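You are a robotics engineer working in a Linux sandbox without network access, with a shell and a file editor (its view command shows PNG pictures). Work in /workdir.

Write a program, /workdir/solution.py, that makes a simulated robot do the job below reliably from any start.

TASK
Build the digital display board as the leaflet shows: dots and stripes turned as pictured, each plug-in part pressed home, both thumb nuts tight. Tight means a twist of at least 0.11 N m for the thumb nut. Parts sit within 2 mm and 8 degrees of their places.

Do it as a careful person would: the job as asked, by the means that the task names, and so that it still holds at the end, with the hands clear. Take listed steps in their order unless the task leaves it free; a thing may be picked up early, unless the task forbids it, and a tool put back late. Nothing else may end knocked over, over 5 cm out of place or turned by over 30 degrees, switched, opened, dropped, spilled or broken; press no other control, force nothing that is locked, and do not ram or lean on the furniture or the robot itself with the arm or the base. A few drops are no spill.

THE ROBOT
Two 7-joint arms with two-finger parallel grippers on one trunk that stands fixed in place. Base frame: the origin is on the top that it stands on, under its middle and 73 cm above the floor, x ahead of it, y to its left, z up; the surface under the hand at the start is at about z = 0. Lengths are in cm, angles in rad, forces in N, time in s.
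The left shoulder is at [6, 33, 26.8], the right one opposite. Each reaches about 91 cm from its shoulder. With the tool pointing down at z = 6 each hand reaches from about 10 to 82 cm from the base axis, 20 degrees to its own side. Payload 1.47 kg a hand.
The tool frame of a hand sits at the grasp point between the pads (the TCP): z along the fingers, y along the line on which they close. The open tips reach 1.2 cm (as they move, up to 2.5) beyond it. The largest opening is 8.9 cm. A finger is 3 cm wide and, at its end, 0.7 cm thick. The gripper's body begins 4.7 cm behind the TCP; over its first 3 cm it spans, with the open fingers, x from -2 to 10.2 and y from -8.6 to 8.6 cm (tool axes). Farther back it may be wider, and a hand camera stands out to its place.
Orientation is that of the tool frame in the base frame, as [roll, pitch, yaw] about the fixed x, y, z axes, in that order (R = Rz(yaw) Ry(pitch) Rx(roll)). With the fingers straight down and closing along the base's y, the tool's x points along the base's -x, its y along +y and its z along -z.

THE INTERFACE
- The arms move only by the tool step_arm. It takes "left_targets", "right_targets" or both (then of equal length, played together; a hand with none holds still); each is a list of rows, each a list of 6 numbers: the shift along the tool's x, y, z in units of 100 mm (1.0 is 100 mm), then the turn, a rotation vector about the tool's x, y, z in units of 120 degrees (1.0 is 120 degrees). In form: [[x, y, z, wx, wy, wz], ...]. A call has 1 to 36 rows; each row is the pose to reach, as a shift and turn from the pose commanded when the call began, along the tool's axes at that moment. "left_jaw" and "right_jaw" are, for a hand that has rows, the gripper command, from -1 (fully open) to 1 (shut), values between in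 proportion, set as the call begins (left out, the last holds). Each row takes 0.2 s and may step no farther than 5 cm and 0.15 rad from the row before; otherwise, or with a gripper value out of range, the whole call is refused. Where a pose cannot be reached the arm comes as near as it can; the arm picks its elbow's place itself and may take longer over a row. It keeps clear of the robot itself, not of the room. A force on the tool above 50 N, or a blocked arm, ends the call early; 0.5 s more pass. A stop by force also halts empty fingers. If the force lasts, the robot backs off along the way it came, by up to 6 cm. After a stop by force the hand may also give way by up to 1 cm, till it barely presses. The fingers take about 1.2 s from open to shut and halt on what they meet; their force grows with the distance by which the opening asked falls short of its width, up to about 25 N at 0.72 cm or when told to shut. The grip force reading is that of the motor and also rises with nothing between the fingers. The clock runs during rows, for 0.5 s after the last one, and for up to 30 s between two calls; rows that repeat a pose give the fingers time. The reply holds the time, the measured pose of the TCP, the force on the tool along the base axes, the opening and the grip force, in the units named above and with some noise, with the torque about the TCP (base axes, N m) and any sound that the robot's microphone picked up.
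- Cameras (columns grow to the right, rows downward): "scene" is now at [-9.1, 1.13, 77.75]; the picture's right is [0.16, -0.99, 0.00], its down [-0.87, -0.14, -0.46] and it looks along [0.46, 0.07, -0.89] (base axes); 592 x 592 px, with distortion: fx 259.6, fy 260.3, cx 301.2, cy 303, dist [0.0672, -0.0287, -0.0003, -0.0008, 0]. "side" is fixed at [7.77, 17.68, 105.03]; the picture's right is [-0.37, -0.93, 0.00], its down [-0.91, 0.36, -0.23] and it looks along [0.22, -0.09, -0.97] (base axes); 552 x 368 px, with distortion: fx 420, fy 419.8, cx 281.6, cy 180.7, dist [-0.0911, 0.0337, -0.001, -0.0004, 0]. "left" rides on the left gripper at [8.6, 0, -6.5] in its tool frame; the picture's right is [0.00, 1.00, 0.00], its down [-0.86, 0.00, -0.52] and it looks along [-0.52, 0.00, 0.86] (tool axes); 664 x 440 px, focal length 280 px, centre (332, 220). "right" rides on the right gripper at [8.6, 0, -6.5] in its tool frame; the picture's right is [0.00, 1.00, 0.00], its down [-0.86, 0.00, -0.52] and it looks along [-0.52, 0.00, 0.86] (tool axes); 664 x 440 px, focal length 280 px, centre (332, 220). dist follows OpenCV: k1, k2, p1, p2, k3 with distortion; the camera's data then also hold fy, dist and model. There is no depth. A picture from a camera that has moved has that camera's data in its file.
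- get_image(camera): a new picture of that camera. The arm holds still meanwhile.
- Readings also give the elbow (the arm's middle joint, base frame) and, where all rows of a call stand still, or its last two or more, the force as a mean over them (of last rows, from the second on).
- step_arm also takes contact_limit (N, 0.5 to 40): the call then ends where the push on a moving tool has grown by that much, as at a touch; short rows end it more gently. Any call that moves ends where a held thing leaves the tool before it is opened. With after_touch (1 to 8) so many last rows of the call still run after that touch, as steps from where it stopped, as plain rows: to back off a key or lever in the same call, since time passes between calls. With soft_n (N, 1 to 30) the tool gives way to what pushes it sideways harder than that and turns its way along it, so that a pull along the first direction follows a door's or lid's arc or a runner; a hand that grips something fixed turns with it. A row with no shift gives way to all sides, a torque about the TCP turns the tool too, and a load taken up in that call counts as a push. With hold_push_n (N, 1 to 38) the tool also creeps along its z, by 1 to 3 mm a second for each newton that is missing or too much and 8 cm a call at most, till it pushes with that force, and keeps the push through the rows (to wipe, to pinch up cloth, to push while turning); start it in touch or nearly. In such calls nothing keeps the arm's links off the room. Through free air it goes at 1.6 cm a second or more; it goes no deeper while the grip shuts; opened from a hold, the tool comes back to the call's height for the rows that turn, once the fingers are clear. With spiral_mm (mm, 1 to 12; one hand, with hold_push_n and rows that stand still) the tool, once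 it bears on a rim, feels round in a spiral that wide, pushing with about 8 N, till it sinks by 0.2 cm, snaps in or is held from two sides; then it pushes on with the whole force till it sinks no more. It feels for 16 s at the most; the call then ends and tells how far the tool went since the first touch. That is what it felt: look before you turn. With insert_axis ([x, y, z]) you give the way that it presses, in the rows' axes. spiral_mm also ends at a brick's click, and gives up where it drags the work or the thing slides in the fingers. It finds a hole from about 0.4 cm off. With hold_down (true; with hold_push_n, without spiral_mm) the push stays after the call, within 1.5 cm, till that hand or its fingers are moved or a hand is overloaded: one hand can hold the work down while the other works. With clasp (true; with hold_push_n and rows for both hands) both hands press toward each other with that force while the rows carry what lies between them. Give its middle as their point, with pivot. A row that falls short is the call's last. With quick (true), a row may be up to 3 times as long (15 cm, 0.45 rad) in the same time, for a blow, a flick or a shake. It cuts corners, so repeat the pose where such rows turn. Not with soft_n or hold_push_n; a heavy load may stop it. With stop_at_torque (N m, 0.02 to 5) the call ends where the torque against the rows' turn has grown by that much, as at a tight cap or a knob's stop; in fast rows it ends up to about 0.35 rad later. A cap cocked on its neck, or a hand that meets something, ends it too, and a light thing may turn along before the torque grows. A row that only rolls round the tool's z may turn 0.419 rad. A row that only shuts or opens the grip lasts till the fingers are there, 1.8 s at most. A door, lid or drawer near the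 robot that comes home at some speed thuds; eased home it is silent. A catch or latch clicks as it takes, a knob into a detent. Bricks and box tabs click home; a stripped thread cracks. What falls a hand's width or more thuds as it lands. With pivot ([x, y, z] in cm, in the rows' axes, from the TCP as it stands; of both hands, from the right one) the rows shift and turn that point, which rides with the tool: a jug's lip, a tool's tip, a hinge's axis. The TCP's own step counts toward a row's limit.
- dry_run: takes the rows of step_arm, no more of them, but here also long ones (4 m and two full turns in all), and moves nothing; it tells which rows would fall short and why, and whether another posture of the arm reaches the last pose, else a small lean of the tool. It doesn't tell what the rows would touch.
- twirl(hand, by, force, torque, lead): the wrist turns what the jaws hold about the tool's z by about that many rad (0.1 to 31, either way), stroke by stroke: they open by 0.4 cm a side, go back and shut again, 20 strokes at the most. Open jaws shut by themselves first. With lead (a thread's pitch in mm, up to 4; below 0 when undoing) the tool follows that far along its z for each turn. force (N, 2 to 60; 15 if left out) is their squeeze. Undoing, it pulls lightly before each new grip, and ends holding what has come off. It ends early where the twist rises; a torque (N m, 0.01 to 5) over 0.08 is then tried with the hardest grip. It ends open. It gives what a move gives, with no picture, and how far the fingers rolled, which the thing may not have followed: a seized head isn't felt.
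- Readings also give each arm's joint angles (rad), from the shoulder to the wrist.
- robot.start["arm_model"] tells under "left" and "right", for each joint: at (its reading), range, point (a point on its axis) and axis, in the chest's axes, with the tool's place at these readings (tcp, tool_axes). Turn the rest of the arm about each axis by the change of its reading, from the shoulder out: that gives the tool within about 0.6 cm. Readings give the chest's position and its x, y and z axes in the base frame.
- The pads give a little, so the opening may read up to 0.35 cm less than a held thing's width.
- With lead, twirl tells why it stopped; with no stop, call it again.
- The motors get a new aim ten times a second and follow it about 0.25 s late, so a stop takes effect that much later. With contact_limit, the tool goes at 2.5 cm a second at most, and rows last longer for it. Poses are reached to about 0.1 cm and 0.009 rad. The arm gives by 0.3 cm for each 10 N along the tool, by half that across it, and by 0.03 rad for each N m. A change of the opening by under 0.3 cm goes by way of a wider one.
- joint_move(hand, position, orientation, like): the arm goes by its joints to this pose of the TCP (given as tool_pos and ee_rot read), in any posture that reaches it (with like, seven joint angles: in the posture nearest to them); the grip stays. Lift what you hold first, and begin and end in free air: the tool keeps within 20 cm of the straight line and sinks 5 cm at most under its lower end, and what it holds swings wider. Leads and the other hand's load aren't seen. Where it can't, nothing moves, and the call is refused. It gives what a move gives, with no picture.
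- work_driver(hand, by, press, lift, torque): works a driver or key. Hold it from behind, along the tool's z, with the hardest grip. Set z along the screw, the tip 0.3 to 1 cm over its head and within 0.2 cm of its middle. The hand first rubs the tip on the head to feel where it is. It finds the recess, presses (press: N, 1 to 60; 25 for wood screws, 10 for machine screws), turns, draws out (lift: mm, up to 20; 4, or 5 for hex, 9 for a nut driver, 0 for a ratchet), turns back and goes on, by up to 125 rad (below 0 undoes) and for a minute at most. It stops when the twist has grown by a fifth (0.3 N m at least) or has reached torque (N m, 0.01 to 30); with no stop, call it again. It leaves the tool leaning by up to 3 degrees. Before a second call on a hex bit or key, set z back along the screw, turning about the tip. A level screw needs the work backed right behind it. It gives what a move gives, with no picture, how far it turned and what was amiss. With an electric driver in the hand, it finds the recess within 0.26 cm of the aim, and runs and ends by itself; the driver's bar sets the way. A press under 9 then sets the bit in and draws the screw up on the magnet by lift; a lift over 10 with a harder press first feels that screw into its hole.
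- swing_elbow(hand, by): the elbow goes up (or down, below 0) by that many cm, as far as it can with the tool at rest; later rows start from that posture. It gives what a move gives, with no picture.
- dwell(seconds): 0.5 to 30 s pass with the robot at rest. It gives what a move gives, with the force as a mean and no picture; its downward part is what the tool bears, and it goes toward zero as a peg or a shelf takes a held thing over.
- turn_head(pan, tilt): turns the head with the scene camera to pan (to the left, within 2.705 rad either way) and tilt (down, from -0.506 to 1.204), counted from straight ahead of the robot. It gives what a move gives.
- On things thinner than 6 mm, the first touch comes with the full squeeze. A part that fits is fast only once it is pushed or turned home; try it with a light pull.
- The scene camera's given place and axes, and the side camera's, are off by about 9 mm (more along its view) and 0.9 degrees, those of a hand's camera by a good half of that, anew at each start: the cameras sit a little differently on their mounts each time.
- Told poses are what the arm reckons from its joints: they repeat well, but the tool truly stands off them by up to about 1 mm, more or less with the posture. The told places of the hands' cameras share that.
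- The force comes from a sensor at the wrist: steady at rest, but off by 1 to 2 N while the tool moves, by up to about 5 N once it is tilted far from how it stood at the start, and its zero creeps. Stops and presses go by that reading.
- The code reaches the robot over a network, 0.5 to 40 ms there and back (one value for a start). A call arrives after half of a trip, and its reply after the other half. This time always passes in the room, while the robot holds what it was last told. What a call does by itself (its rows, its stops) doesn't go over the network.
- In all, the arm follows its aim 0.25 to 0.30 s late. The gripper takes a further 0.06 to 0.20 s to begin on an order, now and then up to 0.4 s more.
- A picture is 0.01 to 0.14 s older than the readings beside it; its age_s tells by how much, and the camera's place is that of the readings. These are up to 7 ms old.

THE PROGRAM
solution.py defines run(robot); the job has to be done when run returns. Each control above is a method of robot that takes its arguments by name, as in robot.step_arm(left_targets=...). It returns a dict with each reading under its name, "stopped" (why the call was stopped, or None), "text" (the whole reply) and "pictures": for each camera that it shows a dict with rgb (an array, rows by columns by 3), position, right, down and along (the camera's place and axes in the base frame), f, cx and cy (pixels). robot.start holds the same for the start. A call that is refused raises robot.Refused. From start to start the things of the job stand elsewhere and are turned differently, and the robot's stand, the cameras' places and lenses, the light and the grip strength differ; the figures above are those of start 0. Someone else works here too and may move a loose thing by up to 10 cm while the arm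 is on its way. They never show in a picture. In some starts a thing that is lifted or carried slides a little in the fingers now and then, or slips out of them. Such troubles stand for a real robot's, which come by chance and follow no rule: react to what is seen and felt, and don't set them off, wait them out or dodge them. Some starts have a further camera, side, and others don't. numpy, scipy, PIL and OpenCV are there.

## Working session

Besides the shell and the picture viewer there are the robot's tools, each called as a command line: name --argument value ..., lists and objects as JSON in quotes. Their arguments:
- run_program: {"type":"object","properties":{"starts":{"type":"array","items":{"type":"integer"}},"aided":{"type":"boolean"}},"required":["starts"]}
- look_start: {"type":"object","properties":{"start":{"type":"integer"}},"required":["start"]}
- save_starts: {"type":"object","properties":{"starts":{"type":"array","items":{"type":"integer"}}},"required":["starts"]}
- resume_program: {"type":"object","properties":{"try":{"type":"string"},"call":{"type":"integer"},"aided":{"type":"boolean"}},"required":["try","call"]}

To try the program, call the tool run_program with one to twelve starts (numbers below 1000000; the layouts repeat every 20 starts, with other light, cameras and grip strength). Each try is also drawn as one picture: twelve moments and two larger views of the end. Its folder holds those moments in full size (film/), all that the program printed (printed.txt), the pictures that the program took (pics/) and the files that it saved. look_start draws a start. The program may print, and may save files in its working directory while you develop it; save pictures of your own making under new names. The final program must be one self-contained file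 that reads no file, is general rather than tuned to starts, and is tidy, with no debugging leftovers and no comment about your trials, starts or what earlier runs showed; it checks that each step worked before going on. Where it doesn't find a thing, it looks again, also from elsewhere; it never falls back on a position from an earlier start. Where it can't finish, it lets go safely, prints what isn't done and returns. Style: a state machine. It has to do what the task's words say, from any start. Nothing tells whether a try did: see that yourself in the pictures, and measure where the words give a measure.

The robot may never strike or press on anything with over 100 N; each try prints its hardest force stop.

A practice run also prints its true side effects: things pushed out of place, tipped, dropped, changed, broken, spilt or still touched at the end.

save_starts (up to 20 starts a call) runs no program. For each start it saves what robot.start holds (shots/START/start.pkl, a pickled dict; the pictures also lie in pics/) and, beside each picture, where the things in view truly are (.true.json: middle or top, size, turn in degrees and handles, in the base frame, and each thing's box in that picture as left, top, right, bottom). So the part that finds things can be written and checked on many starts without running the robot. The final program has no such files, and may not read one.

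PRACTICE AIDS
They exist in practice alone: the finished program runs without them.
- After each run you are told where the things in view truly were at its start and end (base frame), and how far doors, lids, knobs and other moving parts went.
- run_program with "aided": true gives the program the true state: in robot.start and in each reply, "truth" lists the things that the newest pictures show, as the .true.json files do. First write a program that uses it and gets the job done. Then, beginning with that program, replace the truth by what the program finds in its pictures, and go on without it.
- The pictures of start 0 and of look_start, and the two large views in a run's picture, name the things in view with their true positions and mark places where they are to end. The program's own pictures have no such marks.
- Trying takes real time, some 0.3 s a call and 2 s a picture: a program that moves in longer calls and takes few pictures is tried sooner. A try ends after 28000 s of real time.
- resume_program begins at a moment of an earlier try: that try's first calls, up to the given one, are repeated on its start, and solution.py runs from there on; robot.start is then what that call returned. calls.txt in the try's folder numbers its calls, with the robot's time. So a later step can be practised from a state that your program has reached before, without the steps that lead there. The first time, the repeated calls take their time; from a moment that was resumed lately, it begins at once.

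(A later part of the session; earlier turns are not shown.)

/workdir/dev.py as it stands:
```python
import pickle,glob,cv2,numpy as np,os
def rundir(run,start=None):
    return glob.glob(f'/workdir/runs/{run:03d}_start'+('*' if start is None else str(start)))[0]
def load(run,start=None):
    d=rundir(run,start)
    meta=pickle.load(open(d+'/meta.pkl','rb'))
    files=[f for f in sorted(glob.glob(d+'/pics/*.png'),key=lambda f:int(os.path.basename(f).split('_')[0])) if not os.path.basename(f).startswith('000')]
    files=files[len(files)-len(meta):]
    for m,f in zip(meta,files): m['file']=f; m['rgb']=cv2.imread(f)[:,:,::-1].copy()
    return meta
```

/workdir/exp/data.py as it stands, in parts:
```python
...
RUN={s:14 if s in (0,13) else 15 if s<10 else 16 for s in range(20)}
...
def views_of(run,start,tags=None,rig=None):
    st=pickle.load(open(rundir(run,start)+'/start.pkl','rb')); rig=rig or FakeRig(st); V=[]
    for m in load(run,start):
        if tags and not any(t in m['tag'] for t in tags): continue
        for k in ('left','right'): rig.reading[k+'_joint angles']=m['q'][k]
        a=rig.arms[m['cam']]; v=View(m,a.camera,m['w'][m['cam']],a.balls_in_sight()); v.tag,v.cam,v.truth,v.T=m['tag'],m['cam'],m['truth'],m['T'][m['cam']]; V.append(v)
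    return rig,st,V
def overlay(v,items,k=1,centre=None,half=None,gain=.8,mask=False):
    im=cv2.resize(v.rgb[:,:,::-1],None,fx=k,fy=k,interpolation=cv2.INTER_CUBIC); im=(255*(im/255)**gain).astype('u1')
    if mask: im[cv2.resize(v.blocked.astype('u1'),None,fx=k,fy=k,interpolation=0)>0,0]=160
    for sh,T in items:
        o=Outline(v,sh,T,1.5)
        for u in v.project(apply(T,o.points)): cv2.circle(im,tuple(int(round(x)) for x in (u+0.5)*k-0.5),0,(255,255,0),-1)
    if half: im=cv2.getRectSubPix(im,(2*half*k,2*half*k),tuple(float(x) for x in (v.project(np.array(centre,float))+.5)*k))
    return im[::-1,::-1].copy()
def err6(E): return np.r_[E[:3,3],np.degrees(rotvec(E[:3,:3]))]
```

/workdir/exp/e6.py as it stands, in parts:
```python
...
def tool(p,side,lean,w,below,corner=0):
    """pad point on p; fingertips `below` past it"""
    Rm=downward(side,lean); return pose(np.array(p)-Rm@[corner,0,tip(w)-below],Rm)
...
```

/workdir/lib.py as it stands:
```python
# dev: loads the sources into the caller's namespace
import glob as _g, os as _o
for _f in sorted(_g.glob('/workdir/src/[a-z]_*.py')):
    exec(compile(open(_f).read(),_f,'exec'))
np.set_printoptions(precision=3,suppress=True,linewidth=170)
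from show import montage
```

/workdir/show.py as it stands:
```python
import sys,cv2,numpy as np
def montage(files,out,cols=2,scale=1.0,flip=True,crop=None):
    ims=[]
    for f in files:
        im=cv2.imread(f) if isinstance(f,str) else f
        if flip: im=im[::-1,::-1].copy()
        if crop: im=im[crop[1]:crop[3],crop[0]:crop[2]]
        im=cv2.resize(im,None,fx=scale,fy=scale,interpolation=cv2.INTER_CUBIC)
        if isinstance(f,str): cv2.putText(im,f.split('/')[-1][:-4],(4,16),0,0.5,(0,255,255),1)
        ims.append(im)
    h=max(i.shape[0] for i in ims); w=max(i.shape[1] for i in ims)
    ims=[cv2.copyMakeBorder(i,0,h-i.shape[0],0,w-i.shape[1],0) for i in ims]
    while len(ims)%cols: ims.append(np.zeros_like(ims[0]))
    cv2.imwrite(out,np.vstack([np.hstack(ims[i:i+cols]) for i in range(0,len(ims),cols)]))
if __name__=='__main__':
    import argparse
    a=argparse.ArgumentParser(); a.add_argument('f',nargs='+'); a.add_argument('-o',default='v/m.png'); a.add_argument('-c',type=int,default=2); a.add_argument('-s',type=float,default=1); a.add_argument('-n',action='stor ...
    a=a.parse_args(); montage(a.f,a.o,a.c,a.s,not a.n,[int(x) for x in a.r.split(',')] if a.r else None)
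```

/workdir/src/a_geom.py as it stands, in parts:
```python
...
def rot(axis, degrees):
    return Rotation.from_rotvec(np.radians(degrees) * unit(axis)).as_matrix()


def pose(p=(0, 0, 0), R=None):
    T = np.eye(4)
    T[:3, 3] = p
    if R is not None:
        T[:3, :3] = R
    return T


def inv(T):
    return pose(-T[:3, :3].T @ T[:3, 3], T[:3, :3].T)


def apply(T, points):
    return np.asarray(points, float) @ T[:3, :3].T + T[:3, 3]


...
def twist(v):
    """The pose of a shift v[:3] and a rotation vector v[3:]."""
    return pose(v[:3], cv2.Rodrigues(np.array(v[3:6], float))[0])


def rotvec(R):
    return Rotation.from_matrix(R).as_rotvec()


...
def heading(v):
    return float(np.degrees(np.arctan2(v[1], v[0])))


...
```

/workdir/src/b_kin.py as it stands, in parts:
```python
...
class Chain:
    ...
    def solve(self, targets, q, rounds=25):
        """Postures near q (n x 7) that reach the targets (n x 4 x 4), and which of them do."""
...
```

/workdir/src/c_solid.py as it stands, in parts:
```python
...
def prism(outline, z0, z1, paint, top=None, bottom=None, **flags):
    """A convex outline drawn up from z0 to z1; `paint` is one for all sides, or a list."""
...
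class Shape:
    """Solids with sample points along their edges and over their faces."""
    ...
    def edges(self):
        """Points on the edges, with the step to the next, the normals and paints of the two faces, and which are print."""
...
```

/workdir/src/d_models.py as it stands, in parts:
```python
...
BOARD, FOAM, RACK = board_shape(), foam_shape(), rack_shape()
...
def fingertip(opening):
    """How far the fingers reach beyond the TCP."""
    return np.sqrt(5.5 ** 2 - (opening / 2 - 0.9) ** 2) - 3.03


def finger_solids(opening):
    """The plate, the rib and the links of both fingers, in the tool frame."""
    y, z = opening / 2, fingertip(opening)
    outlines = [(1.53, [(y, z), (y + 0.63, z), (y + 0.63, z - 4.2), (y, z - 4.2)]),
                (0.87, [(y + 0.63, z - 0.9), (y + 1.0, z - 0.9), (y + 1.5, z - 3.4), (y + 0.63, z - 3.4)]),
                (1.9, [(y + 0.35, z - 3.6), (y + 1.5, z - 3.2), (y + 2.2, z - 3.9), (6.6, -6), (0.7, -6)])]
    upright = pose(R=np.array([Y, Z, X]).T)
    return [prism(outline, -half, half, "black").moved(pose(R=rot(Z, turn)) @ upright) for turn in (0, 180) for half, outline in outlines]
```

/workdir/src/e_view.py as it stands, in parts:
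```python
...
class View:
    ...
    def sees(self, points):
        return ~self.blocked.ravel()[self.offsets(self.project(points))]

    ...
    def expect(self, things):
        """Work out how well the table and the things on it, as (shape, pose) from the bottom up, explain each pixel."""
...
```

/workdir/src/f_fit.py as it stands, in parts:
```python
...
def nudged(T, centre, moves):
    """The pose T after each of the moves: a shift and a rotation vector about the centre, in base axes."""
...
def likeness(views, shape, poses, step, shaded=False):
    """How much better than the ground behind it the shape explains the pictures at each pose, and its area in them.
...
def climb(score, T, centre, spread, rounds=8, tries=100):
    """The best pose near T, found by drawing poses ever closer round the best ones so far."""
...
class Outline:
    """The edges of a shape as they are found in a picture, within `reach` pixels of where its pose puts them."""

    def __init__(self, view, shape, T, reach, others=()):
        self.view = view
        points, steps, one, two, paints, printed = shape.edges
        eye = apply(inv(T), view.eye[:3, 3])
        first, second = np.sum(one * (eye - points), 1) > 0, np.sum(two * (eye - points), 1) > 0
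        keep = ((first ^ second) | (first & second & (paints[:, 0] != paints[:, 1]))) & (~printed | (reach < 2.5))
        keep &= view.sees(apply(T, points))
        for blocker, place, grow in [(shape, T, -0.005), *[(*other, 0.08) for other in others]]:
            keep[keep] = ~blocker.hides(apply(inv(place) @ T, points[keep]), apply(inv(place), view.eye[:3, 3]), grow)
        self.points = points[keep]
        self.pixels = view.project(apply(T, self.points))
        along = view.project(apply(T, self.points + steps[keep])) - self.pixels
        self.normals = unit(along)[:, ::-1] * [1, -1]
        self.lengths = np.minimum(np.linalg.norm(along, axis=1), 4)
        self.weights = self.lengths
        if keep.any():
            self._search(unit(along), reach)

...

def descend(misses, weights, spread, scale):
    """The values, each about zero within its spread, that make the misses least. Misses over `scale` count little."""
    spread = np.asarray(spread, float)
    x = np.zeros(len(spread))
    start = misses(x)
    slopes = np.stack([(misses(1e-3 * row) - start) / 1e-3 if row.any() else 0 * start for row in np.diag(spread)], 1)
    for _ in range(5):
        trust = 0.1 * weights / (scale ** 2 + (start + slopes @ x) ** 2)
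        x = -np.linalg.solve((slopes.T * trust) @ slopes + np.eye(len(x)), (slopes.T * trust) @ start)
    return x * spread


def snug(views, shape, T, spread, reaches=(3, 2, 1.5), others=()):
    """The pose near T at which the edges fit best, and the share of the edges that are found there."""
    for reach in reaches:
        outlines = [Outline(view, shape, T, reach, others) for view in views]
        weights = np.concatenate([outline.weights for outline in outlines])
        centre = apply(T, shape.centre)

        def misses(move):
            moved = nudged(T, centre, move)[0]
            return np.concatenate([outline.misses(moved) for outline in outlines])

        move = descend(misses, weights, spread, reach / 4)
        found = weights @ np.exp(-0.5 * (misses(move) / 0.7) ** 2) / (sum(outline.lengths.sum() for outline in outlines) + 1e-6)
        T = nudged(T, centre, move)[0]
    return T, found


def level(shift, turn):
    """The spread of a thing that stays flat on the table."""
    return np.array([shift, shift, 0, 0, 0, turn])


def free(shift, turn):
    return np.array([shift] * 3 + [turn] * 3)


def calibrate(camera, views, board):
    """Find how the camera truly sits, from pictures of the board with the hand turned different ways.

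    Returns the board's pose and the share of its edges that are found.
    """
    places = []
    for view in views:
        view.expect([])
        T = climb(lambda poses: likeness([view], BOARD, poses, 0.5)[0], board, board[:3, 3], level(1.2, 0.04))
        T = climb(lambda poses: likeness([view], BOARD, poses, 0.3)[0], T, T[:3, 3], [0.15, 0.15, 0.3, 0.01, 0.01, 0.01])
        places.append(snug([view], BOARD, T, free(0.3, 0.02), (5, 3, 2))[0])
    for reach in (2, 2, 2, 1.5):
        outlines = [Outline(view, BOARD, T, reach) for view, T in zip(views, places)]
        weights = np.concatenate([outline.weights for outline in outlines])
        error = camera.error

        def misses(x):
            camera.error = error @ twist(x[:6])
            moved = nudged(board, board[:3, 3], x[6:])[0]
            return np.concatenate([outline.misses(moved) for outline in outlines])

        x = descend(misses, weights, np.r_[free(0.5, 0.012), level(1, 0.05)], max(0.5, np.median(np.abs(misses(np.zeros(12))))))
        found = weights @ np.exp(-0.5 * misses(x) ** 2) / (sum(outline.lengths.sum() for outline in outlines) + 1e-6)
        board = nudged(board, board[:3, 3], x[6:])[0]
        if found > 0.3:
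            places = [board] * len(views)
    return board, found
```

View /workdir/v/m.png

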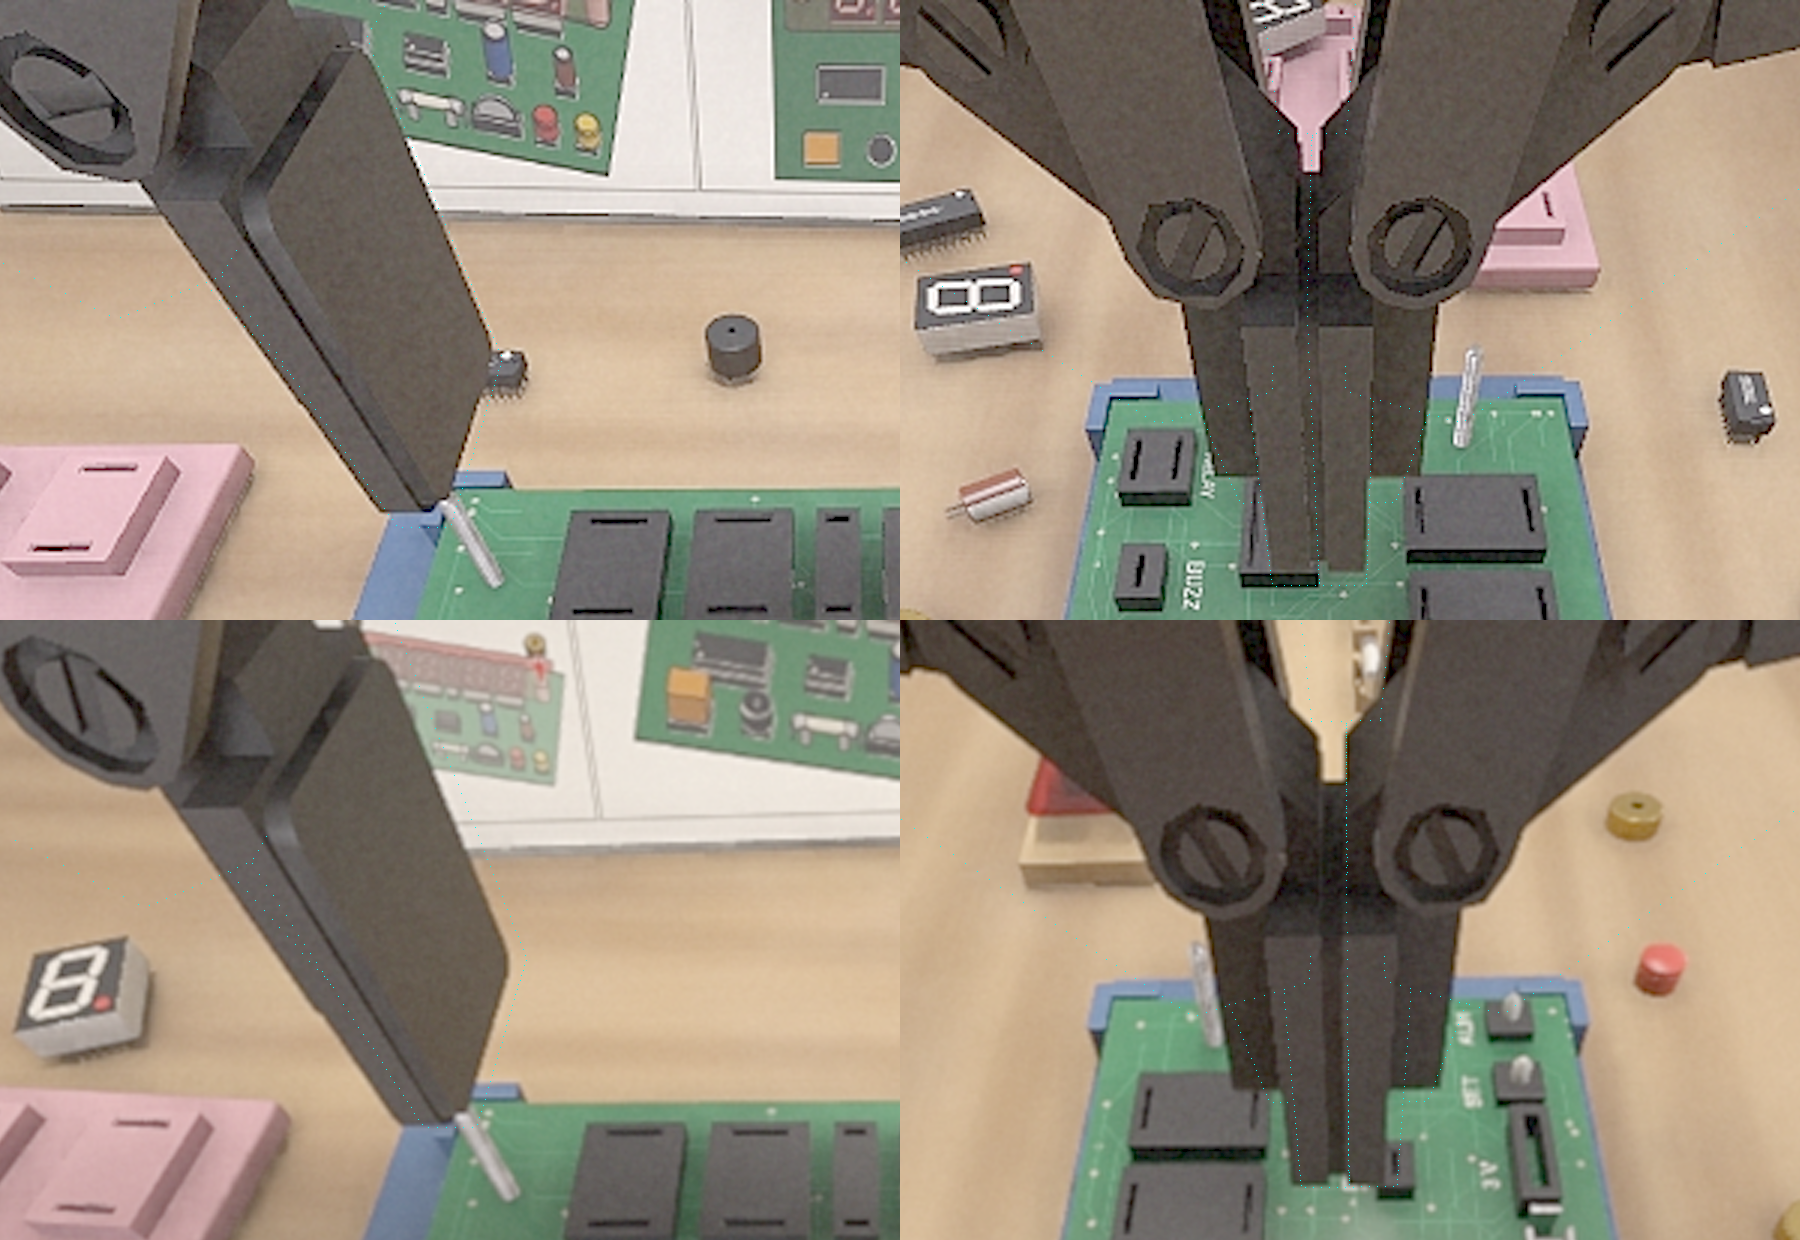

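```bash
cd /workdir && ./py - <<'E'
s=open('src/f_fit.py').read()
old=s[s.index('def calibrate('):]
new='''def difference(a, b):
    """The shift and the rotation vector that lead from the pose b to a, in base axes."""
    return np.r_[a[:3, 3] - b[:3, 3], rotvec(a[:3, :3] @ b[:3, :3].T)]


def calibrate(camera, views, board):
    """Find how the camera truly sits, from pictures that show the fingers and the board with the hand turned different ways.

    Returns the board's pose, and the least share of edges found on the board or the fingers.
    """
    sightings, shares = [], []
    for view in views:
        view.expect([])
        T = climb(lambda poses: likeness([view], BOARD, poses, 0.5)[0], board, board[:3, 3], level(1.2, 0.04))
        T = climb(lambda poses: likeness([view], BOARD, poses, 0.4)[0], T, T[:3, 3], [0.2, 0.2, 0.5, 0.015, 0.015, 0.01], 6, 60)
        T, share = snug([view], BOARD, T, free(0.3, 0.02), (5, 3, 2, 1.5))
        sightings.append(inv(view.eye) @ T)
        shares.append(share)
    fingers = [Shape(finger_solids(view.opening), 0.08) for view in views]
    for reach in (0, 9, 6, 4, 2.5, 1.5):
        outlines = [Outline(view, shape, view.tool, reach, among=lambda p: p[:, 2] > fingertip(view.opening) - 2.8)
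                    for view, shape in zip(views, fingers) if reach]
        error = camera.error

        def misses(x):
            camera.error = error @ twist(x[:6])
            moved = nudged(board, board[:3, 3], x[6:])[0]
            apart = [difference(view.eye @ T, moved) / free(0.05, 0.002) * (reach + 1) / 12 for view, T in zip(views, sightings)]
            return np.concatenate(apart + [outline.misses(outline.view.tool) for outline in outlines])

        weights = np.concatenate([np.full(6 * len(views), 90)] + [outline.weights / 3 for outline in outlines])
        x = descend(misses, weights, np.r_[free(0.6, 0.012), 1, 1, 0.03, 0.001, 0.001, 0.02], (reach + 1) / 4 if reach else 3)
        misses(x)
        board = nudged(board, board[:3, 3], x[6:])[0]
    return board, min(np.median(shares), share_found(outlines, [view.tool for view in views]))
'''
s=s.replace(old,new)
s=s.replace("def __init__(self, view, shape, T, reach, others=()):","def __init__(self, view, shape, T, reach, others=(), among=None):")
s=s.replace("keep &= view.sees(apply(T, points))","keep &= among(points) if among else view.sees(apply(T, points))")
s=s.replace('''        move = descend(misses, weights, spread, reach / 4)
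        found = weights @ np.exp(-0.5 * (misses(move) / 0.7) ** 2) / (sum(outline.lengths.sum() for outline in outlines) + 1e-6)
        T = nudged(T, centre, move)[0]
    return T, found
''','''        T = nudged(T, centre, descend(misses, weights, spread, reach / 4))[0]
    return T, share_found(outlines, [T] * len(outlines))
''')
s=s.replace('''def descend(''','''def share_found(outlines, poses):
    found = sum(outline.weights @ np.exp(-outline.misses(T) ** 2) for outline, T in zip(outlines, poses))
    return found / (sum(outline.lengths.sum() for outline in outlines) + 1e-6)


def descend(''')
open('src/f_fit.py','w').write(s)
s=open('src/d_models.py').read()
old=s[s.index('def finger_solids('):]
new='''FINGER = np.array([1.53, 0.63, 0.25, 0.0, 1.47, 0.04, 0.87, 0.9, 1.2, 1.4, 0.0])


def finger_solids(opening):
    """The pad, the plate, the rib and the links of both fingers, in the tool frame."""
    hw, t, c, dz, hp, inset, hr, r0, t0, t1, dy = FINGER
    y, z = opening / 2 + dy, fingertip(opening) + dz

    def plate(half, end, near, far):
        outline = [(-half, z - 4.1), (-half, end - c), (c - half, end), (half - c, end), (half, end - c), (half, z - 4.1)]
        return prism(outline, -far, -near, "black").moved(pose(R=rot(X, 90)))

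    def rib(half, outline):
        return prism(outline, -half, half, "black").moved(pose(R=np.array([Y, Z, X]).T))

    finger = [plate(hp, z - inset, y, y + 0.13), plate(hw, z, y + 0.13, y + t),
              rib(hr, [(y + t, z - r0), (y + t0, z - r0), (y + t1, z - 3.6), (y + t, z - 3.6)]),
              rib(1.7, [(y + 0.2, z - 4.1), (y + 0.9, z - 3.7), (y + 1.5, z - 4.0), (y + 2.6, z - 5.6), (5.2, -5.6), (0.5, -5.6)])]
    return finger + [solid.moved(pose(R=rot(Z, 180))) for solid in finger]
'''
open('src/d_models.py','w').write(s.replace(old,new))
E
cat > exp/t_fing2.py <<'E'
from data import *
import lib,sys
cal=pickle.load(open('exp/cal.pkl','rb'))
def corner_map(sh):
    idx=[];base=0
    for s in sh.solids:
        if s.flat: continue
        owner={(f[i-1],f[i]):k for k,f in enumerate(s.faces) for i in range(len(f))}
        for (i,j) in owner:
            L=np.linalg.norm(s.corners[j]-s.corners[i])
            if i<j and L>0.015:
                n=max(1,round(L/sh.step)); idx+=[(base+i,base+j,(q+.5)/n) for q in range(n)]
        base+=len(s.corners)
    idx=np.array(idx); return idx[:,0].astype(int),idx[:,1].astype(int),idx[:,2:]
cams=[]
for s in range(0,20):
    rig,st,V=views_of(RUN[s],s,['calib'])
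    for n,a in rig.arms.items():
        W=[v for v in V if v.cam==n]; a.camera.error=cal[s][n][0]; S=[]
        for v in W:
            T,f=snug([v],BOARD,cal[s][n][1],free(.3,.02),(3,2,1.5)); S.append(inv(v.eye)@T); v.bins=v.blocked=None
        d=-90-heading(cal[s][n][1][:3,0]); M=a.camera.told_mount; a.camera.error=inv(M)@pose(R=rot(Z,-d))@M@a.camera.error
        cams.append([a.camera,W,S,pose(cal[s][n][1][:3,3],rot(Z,-90)),s,n])
P0=lib.FINGER.copy(); NP=len(P0)
for reach in (7,5,3,2,1.5,1.5):
    H=np.eye(NP)/np.array([.1,.1,.1,.1,.1,.05,.1,.2,.2,.2,.05])**2; g=H@(lib.FINGER-P0); keep=[]
    for c in cams:
        cam,W,S,B=c[:4]; O=[]; dP=[]
        for v in W:
            sh=Shape(finger_solids(v.opening),0.08); o=Outline(v,sh,v.tool,reach,among=lambda p:p[:,2]>fingertip(v.opening)-2.8); O.append(o)
            I,J,w=corner_map(sh); from scipy.spatial import cKDTree; k=cKDTree(sh.edges[0]).query(o.points)[1]; D=[]
            for e in np.eye(NP):
                lib.FINGER+=1e-3*e; C=np.vstack([s.corners for s in finger_solids(v.opening)]); lib.FINGER-=1e-3*e
                D.append((((C-sh.corners)[I]*(1-w)+(C-sh.corners)[J]*w)/1e-3)[k])
            dP.append(np.array(D))
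        E=cam.error; base=[o.points for o in O]
        def mis(x):
            cam.error=E@twist(x[:6]); M=nudged(B,B[:3,3],x[6:12])[0]; r=[difference(v.eye@T,M)/free(.05,.002) for v,T in zip(W,S)]
            for o,b,D in zip(O,base,dP): o.points=b+np.tensordot(x[12:],D,1); r.append(o.misses(o.view.tool))
            return np.concatenate(r)
        n=12+NP; r=mis(np.zeros(n)); J=np.stack([(mis(1e-4*e)-r)/1e-4 for e in np.eye(n)],1); cam.error=E
        w=np.concatenate([o.weights for o in O]); tr=np.r_[1/(1+r[:24]**2/9),0.03*w/((reach/3)**2+r[24:]**2)]
        A=(J.T*tr)@J; b=(J.T*tr)@r; pr=1/np.r_[free(.6,.012),1,1,.05,.001,.001,.003]**2
        A[:12,:12]+=np.diag(pr); b[6:12]+=pr[6:]*difference(B,pose([B[0,3],B[1,3],0],rot(Z,-90)))
        Ai=np.linalg.inv(A[:12,:12]); H+=A[12:,12:]-A[12:,:12]@Ai@A[:12,12:]; g+=b[12:]-A[12:,:12]@Ai@b[:12]; keep.append((Ai,A[:12,12:],b[:12],r,w))
    d=-np.linalg.solve(H,g); lib.FINGER+=d
    for c,(Ai,A12,b,r,w) in zip(cams,keep):
        x=-Ai@(b+A12@d); c[0].error=c[0].error@twist(x[:6]); c[3]=nudged(c[3],c[3][:3,3],x[6:])[0]
    print(reach,lib.FINGER,np.mean([np.sum(w*np.abs(r[24:]))/w.sum() for *_,r,w in keep]),flush=True)
for c in cams[:12]:
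    print(c[4],c[5],c[3][:3,3],np.degrees(rotvec(c[3][:3,:3]@rot(Z,90))).round(2),err6(c[0].error).round(2),' '.join(str(difference(v.eye@T,c[3])[:3].round(2)) for v,T in zip(c[1],c[2])))
print('board z',np.mean([c[3][2,3] for c in cams]),np.std([c[3][2,3] for c in cams]),'err mean',np.mean([err6(c[0].error) for c in cams],0),np.std([err6(c[0].error) for c in cams],0))
out=[]
for c in (cams[1],cams[8]):
    for v in (c[1][0],c[1][3]):
        v.blocked=np.zeros((440,664),bool); im=overlay(v,[(Shape(finger_solids(v.opening),0.05),v.tool)],k=3,gain=.7); out.append(im[:620,:900] if v.opening>5 else im[:620,550:1450])
montage(out,'v/m.png',2,1,flip=False)
E
./py exp/t_fing2.py
```

```text
7 [ 1.648  0.605  0.245 -0.069  1.512  0.005  0.902  0.867  1.21   1.348  0.02 ] 2.6142332029876423
5 [ 1.701  0.579  0.284 -0.069  1.554 -0.005  0.913  0.899  1.202  1.306  0.037] 1.6975774140086872
3 [ 1.718  0.556  0.322 -0.05   1.58  -0.006  0.918  0.935  1.195  1.274  0.051] 1.0810184755378671
2 [ 1.728  0.54   0.347 -0.03   1.593 -0.004  0.928  0.972  1.19   1.249  0.062] 0.675839408475607
1.5 [ 1.736  0.528  0.364 -0.013  1.6   -0.002  0.94   0.998  1.188  1.229  0.07 ] 0.46705038625381723
1.5 [ 1.741  0.522  0.374 -0.003  1.604 -0.001  0.948  1.015  1.185  1.218  0.076] 0.3869384654344459
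0 left [32.767  2.199  0.05 ] [0.05 0.1  0.03] [-0.23  0.16 -0.38  0.14  0.01 -0.47] [-0.02  0.05  0.  ] [-0.04 -0.    0.  ] [ 0.01 -0.05 -0.01] [ 0.06 -0.01  0.06]
0 right [33.115  2.283 -0.055] [ 0.03  0.06 -0.08] [-0.31  0.38  0.01 -0.1  -0.25  0.46] [-0.04 -0.02  0.01] [-0.01  0.03 -0.  ] [ 0.05  0.   -0.04] [ 0.01 -0.01 -0.03]
1 left [27.863 -2.743  0.092] [-0.07  0.1  -0.  ] [ 0.55  0.87 -0.18 -0.19 -0.11  0.15] [ 0.05 -0.05  0.02] [0.01 0.07 0.03] [-0.04  0.04  0.  ] [-0.02 -0.06  0.04]
1 right [28.023 -2.788 -0.044] [ 0.01  0.11 -0.13] [-0.67  0.15  0.07 -0.08 -0.38  0.01] [-0.02  0.04  0.  ] [ 0.03 -0.   -0.  ] [ 0.   -0.03 -0.03] [-0.01 -0.   -0.02]
2 left [23.054 -7.913 -0.006] [ 0.01  0.05 -0.01] [ 0.09 -0.46  0.9  -0.21 -0.11  0.68] [-0.03  0.15 -0.01] [-0.16 -0.04 -0.01] [ 0.03 -0.17 -0.01] [0.14 0.04 0.03]
2 right [23.019 -7.703  0.   ] [-0.    0.07  0.02] [-0.15  0.09  0.18 -0.08 -0.13 -0.04] [ 0.01 -0.05  0.01] [-0.06  0.01  0.  ] [ 0.    0.03 -0.01] [ 0.04  0.01 -0.  ]
3 left [33.193 -7.843  0.003] [-0.05  0.07 -0.14] [ 0.09  0.1   0.57 -0.55 -0.06  0.36] [-0.15  0.05 -0.02] [-0.05 -0.11 -0.02] [ 0.13 -0.05 -0.01] [0.05 0.11 0.06]
3 right [33.023 -7.72   0.047] [-0.01  0.08 -0.17] [-0.7  -0.27 -0.15 -0.29  0.33  0.42] [ 0.05 -0.04  0.  ] [-0.02 -0.04  0.07] [-0.06  0.04  0.  ] [ 0.03  0.05 -0.02]
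4 left [33.036 -2.654  0.044] [-0.04  0.1  -0.05] [-0.28  0.37  0.19  0.05  0.37  0.45] [ 0.04 -0.1  -0.01] [0.08 0.02 0.02] [-0.03  0.11  0.01] [-0.13 -0.02  0.03]
4 right [32.956 -2.743  0.011] [0.02 0.11 0.01] [-0.36 -0.06  0.61 -0.11  0.04  0.08] [0.01 0.02 0.  ] [ 0.01 -0.01 -0.02] [ 0.   -0.03  0.02] [-0.02  0.02  0.01]
5 left [32.911  2.332 -0.002] [ 0.03  0.08 -0.05] [-0.47  0.08  0.3  -0.31  0.06 -0.07] [ 0.07 -0.06 -0.  ] [0.04 0.09 0.01] [-0.07  0.06 -0.01] [-0.04 -0.09 -0.  ]
5 right [33.024  2.241 -0.   ] [0.06 0.1  0.02] [ 0.18  0.42 -1.96 -0.49 -0.11  0.1 ] [0.01 0.01 0.01] [ 0.01  0.02 -0.  ] [ 0.   -0.03 -0.01] [-0.03  0.    0.01]
board z 1.9987570609375156e-05 0.04063631945701572 err mean [-0.071  0.029 -0.091 -0.038 -0.07   0.034] [0.332 0.341 0.548 0.248 0.275 0.361]
```

View /workdir/v/m.png

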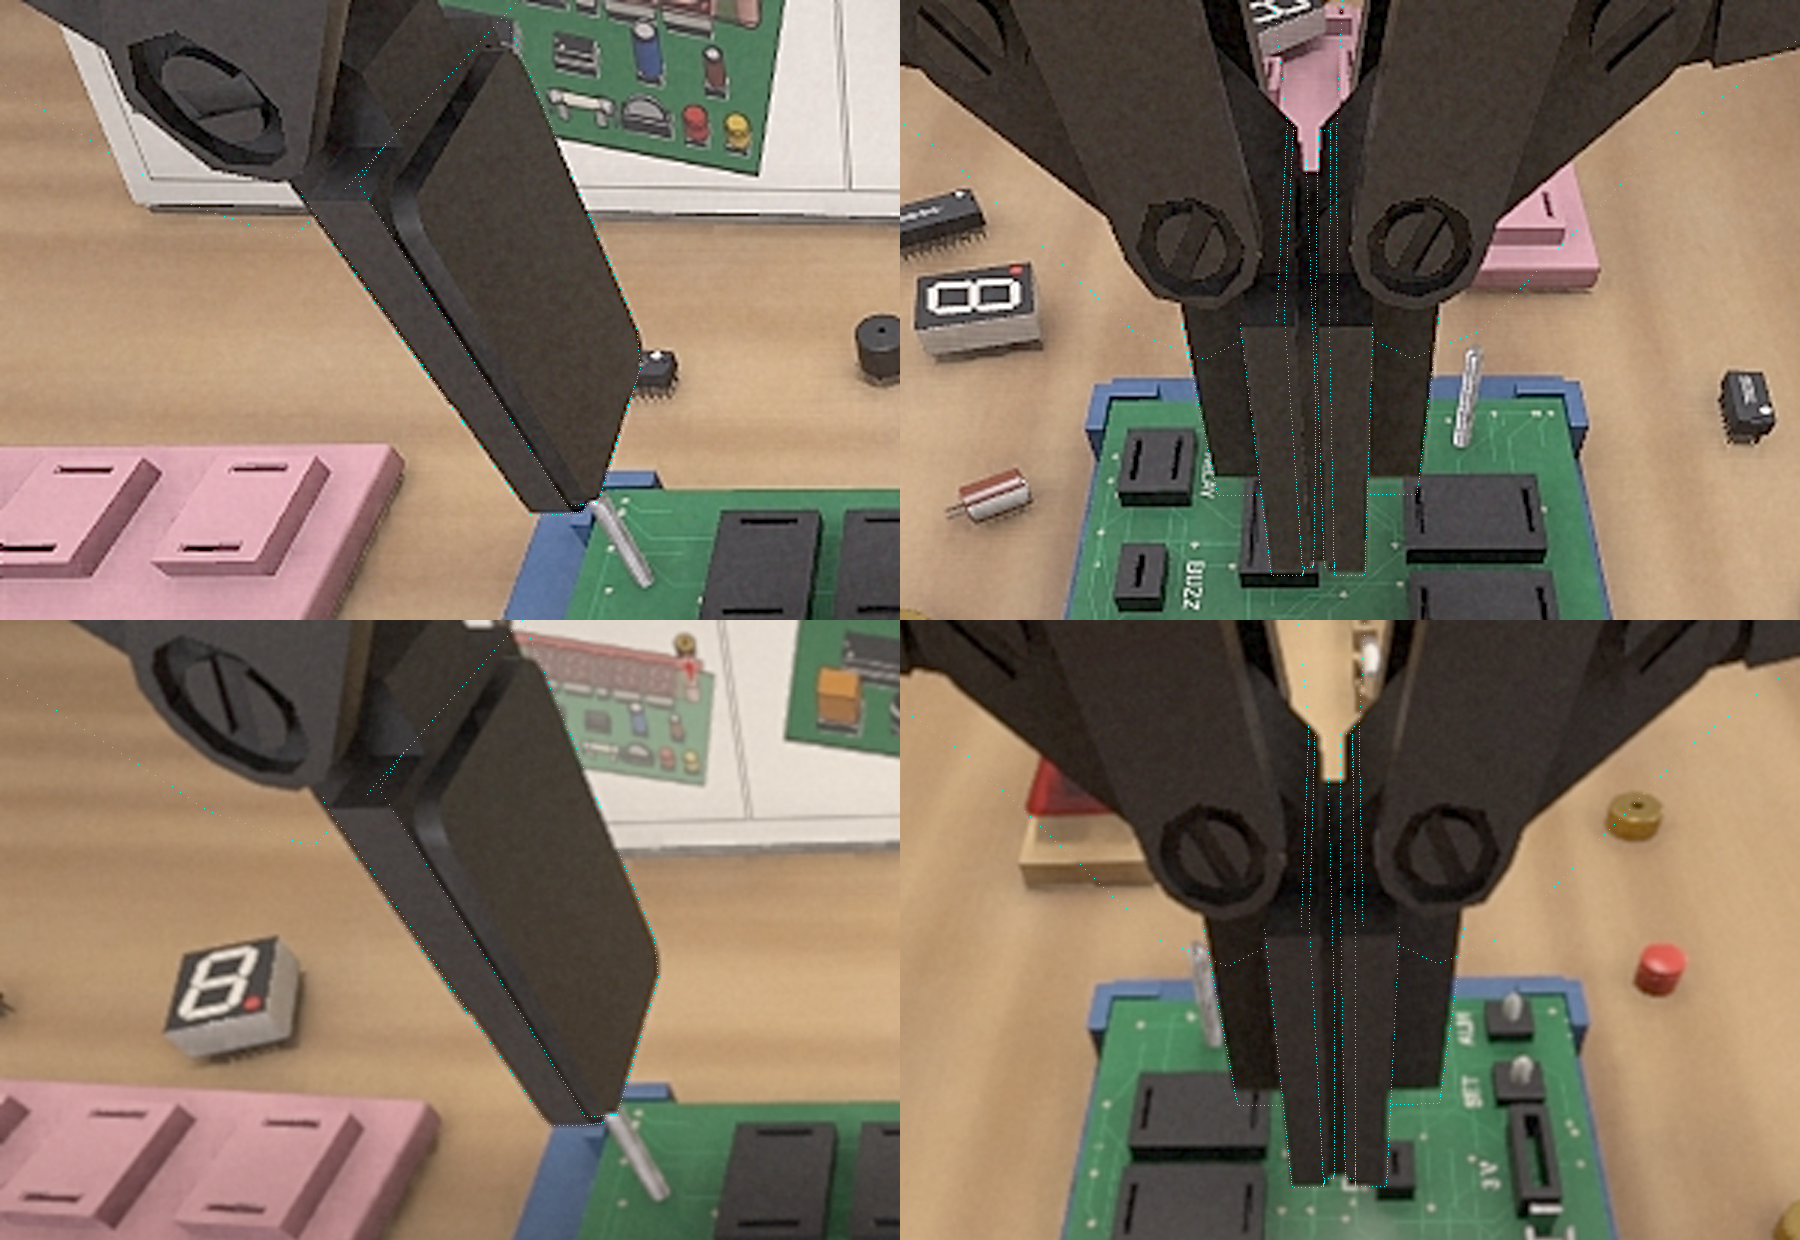

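```bash
cd /workdir && ./py - <<'E'
s=open('src/d_models.py').read()
s=s.replace("[1.53, 0.63, 0.25, 0.0, 1.47, 0.04, 0.87, 0.9, 1.2, 1.4, 0.0]","[1.68, 0.58, 0.3, 0.0, 1.55, 0.0, 0.9, 1.35, 1.2, 1.25, 0.03]")
s=s.replace("rib(1.7, [(y + 0.2, z - 4.1), (y + 0.9, z - 3.7), (y + 1.5, z - 4.0), (y + 2.6, z - 5.6), (5.2, -5.6), (0.5, -5.6)])]",
"rib(2.0, [(y + 0.3, z - 4.4), (y + 0.7, z - 4.2), (y + 1.2, z - 4.4), (y + 1.3, z - 5.0), (2.4, -7.5), (0.5, -7.5)]),\n              rib(0.9, [(y + 0.2, z - 3.6), (y + 1.3, z - 3.6), (0.6 * y + 4.3, -5.5), (0.6 * y + 0.9, -5.5)])]")
open('src/d_models.py','w').write(s)
s=open('exp/t_fing2.py').read()
s=s.replace("for reach in (7,5,3,2,1.5,1.5):","for c in cams: c.append(np.zeros(3))\nfor reach in (7,5,3,2,2,2,1.5,1.5):")
s=s.replace("o=Outline(v,sh,v.tool,reach","o=Outline(v,sh,v.tool@pose(c[6]),reach").replace("x[12:],D,1)","x[15:],D,1)").replace("o.misses(o.view.tool)","o.misses(o.view.tool@pose(c[6]+x[12:15]))")
s=s.replace("n=12+NP","n=15+NP").replace("1,1,.05,.001,.001,.003]","1,1,.01,.001,.001,.003,.08,.08,.05]").replace("b[6:12]+=pr[6:]*","b[12:15]+=pr[12:]*c[6]; b[6:12]+=pr[6:12]*")
s=s.replace(":12,:12]",":15,:15]").replace("12:,12:]","15:,15:]").replace("A[12:,:12]","A[15:,:15]").replace("A[:12,12:]","A[:15,15:]").replace("b[12:]-","b[15:]-").replace("b[:12]","b[:15]")
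s=s.replace("x[6:])[0]\n    print","x[6:12])[0]; c[6]=c[6]+x[12:]\n    print").replace("print(c[4],c[5],c[3][:3,3],","print(c[4],c[5],c[3][:2,3],'F',c[6].round(2),")
s=s.replace("print('board z'","print('F',np.mean([c[6] for c in cams],0),np.std([c[6] for c in cams],0));print('board z'").replace("0.05),v.tool)],k=3,gain=.7); out.append(im[:620,:900] if v.opening>5 else im[:620,550:1450])","0.05),v.tool@pose(c[6]))],k=2,gain=.7); out.append(im[:420,:700] if v.opening>5 else im[:420,300:1000])")
open('exp/t_fing2.py','w').write(s)
E
./py exp/t_fing2.py
```

```text
7 [ 1.687  0.583  0.298 -0.072  1.575  0.     0.892  1.233  1.238  1.255  0.029] 2.318795934827056
5 [ 1.681  0.572  0.305 -0.093  1.587 -0.009  0.876  1.207  1.238  1.253  0.032] 1.0522726199873909
3 [ 1.666  0.57   0.29  -0.111  1.586 -0.02   0.863  1.19   1.24   1.256  0.029] 0.6292972020723434
2 [ 1.64   0.577  0.265 -0.13   1.582 -0.023  0.844  1.172  1.248  1.265  0.02 ] 0.4004482791831025
2 [ 1.619  0.586  0.245 -0.148  1.578 -0.024  0.825  1.154  1.258  1.275  0.01 ] 0.3313604564122716
2 [ 1.601  0.595  0.235 -0.159  1.575 -0.018  0.807  1.143  1.267  1.284  0.   ] 0.2927012033418873
1.5 [ 1.581  0.604  0.23  -0.163  1.571 -0.006  0.79   1.14   1.276  1.293 -0.009] 0.24516976308810795
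1.5 [ 1.572  0.608  0.227 -0.165  1.569 -0.001  0.781  1.138  1.28   1.297 -0.014] 0.2288346830549879
0 left [32.767  2.201] F [ 0.24 -0.13 -0.04] [ 0.05  0.1  -0.25] [-0.24  0.15 -0.3   0.17 -0.11 -0.18] [ 0.01  0.01 -0.02] [-0.01  0.03 -0.02] [-0.02 -0.01 -0.03] [ 0.02 -0.03  0.03]
0 right [33.115  2.283] F [ 0.11  0.   -0.05] [ 0.03  0.06 -0.09] [-0.31  0.46 -0.01 -0.05 -0.25  0.47] [-0.   -0.01  0.02] [-0.   -0.02 -0.  ] [ 0.   -0.01 -0.04] [-0.    0.03 -0.03]
1 left [27.863 -2.743] F [0.3  0.09 0.02] [-0.07  0.1   0.03] [ 0.54  0.79 -0.1  -0.2  -0.04  0.15] [ 0.03 -0.03 -0.  ] [-0.01  0.04  0.02] [-0.02  0.02 -0.02] [-0.   -0.04  0.02]
1 right [28.023 -2.788] F [ 0.15 -0.04 -0.04] [ 0.01  0.11 -0.12] [-0.71  0.2   0.05 -0.05 -0.33  0.02] [0.   0.01 0.01] [ 0.01 -0.02  0.  ] [-0.02 -0.01 -0.03] [ 0.01  0.02 -0.02]
2 left [23.05  -7.916] F [ 0.12 -0.16  0.01] [ 0.01  0.07 -0.05] [-0.07 -0.4   0.92 -0.16 -0.05  0.77] [ 0.02  0.02 -0.01] [-0.02  0.01 -0.  ] [-0.01 -0.03 -0.01] [ 0.   -0.    0.03]
2 right [23.018 -7.703] F [0.15 0.04 0.01] [0.   0.07 0.03] [-0.11  0.11  0.19 -0.04 -0.15 -0.06] [ 0.02 -0.01  0.01] [-0.02 -0.    0.01] [-0.01 -0.01 -0.01] [ 0.    0.02 -0.  ]
3 left [33.187 -7.842] F [ 0.02 -0.05  0.02] [-0.05  0.07 -0.13] [ 0.03  0.24  0.64 -0.47 -0.02  0.38] [-0.02  0.01 -0.01] [ 0.    0.02 -0.02] [ 0.01 -0.01 -0.  ] [ 0.01 -0.02  0.06]
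3 right [33.022 -7.72 ] F [0.21 0.02 0.06] [-0.01  0.08 -0.15] [-0.67 -0.32 -0.13 -0.32  0.33  0.4 ] [ 0.02 -0.01  0.01] [ 0.01 -0.01  0.07] [-0.03  0.01  0.01] [-0.    0.02 -0.01]
4 left [33.027 -2.653] F [0.18 0.12 0.07] [-0.04  0.1   0.05] [-0.17  0.35  0.22  0.04  0.33  0.29] [ 0.05 -0.01 -0.01] [-0.    0.01  0.03] [-0.01  0.01  0.02] [-0.03 -0.01  0.03]
4 right [32.955 -2.743] F [ 0.16 -0.03  0.03] [0.02 0.11 0.04] [-0.39 -0.05  0.62 -0.11  0.08  0.08] [0.01 0.   0.01] [-0.   -0.02 -0.01] [-0.01 -0.01  0.03] [-0.    0.03  0.01]
5 left [32.911  2.331] F [0.24 0.05 0.01] [ 0.03  0.08 -0.03] [-0.42  0.02  0.26 -0.36  0.04 -0.1 ] [ 0.01 -0.01  0.  ] [-0.    0.03  0.02] [-0.01  0.01 -0.01] [ 0.   -0.04  0.  ]
5 right [33.023  2.241] F [ 0.15 -0.02 -0.01] [0.06 0.1  0.  ] [ 0.16  0.44 -1.95 -0.47 -0.1   0.12] [ 0.03 -0.01  0.  ] [-0.    0.   -0.01] [-0.01 -0.01 -0.01] [-0.01  0.02  0.01]
F [ 0.168  0.003 -0.001] [0.073 0.063 0.036]
board z -4.119600100090917e-05 0.0014284564971018625 err mean [-0.07   0.044 -0.084 -0.022 -0.066  0.036] [0.323 0.333 0.547 0.246 0.268 0.355]
```

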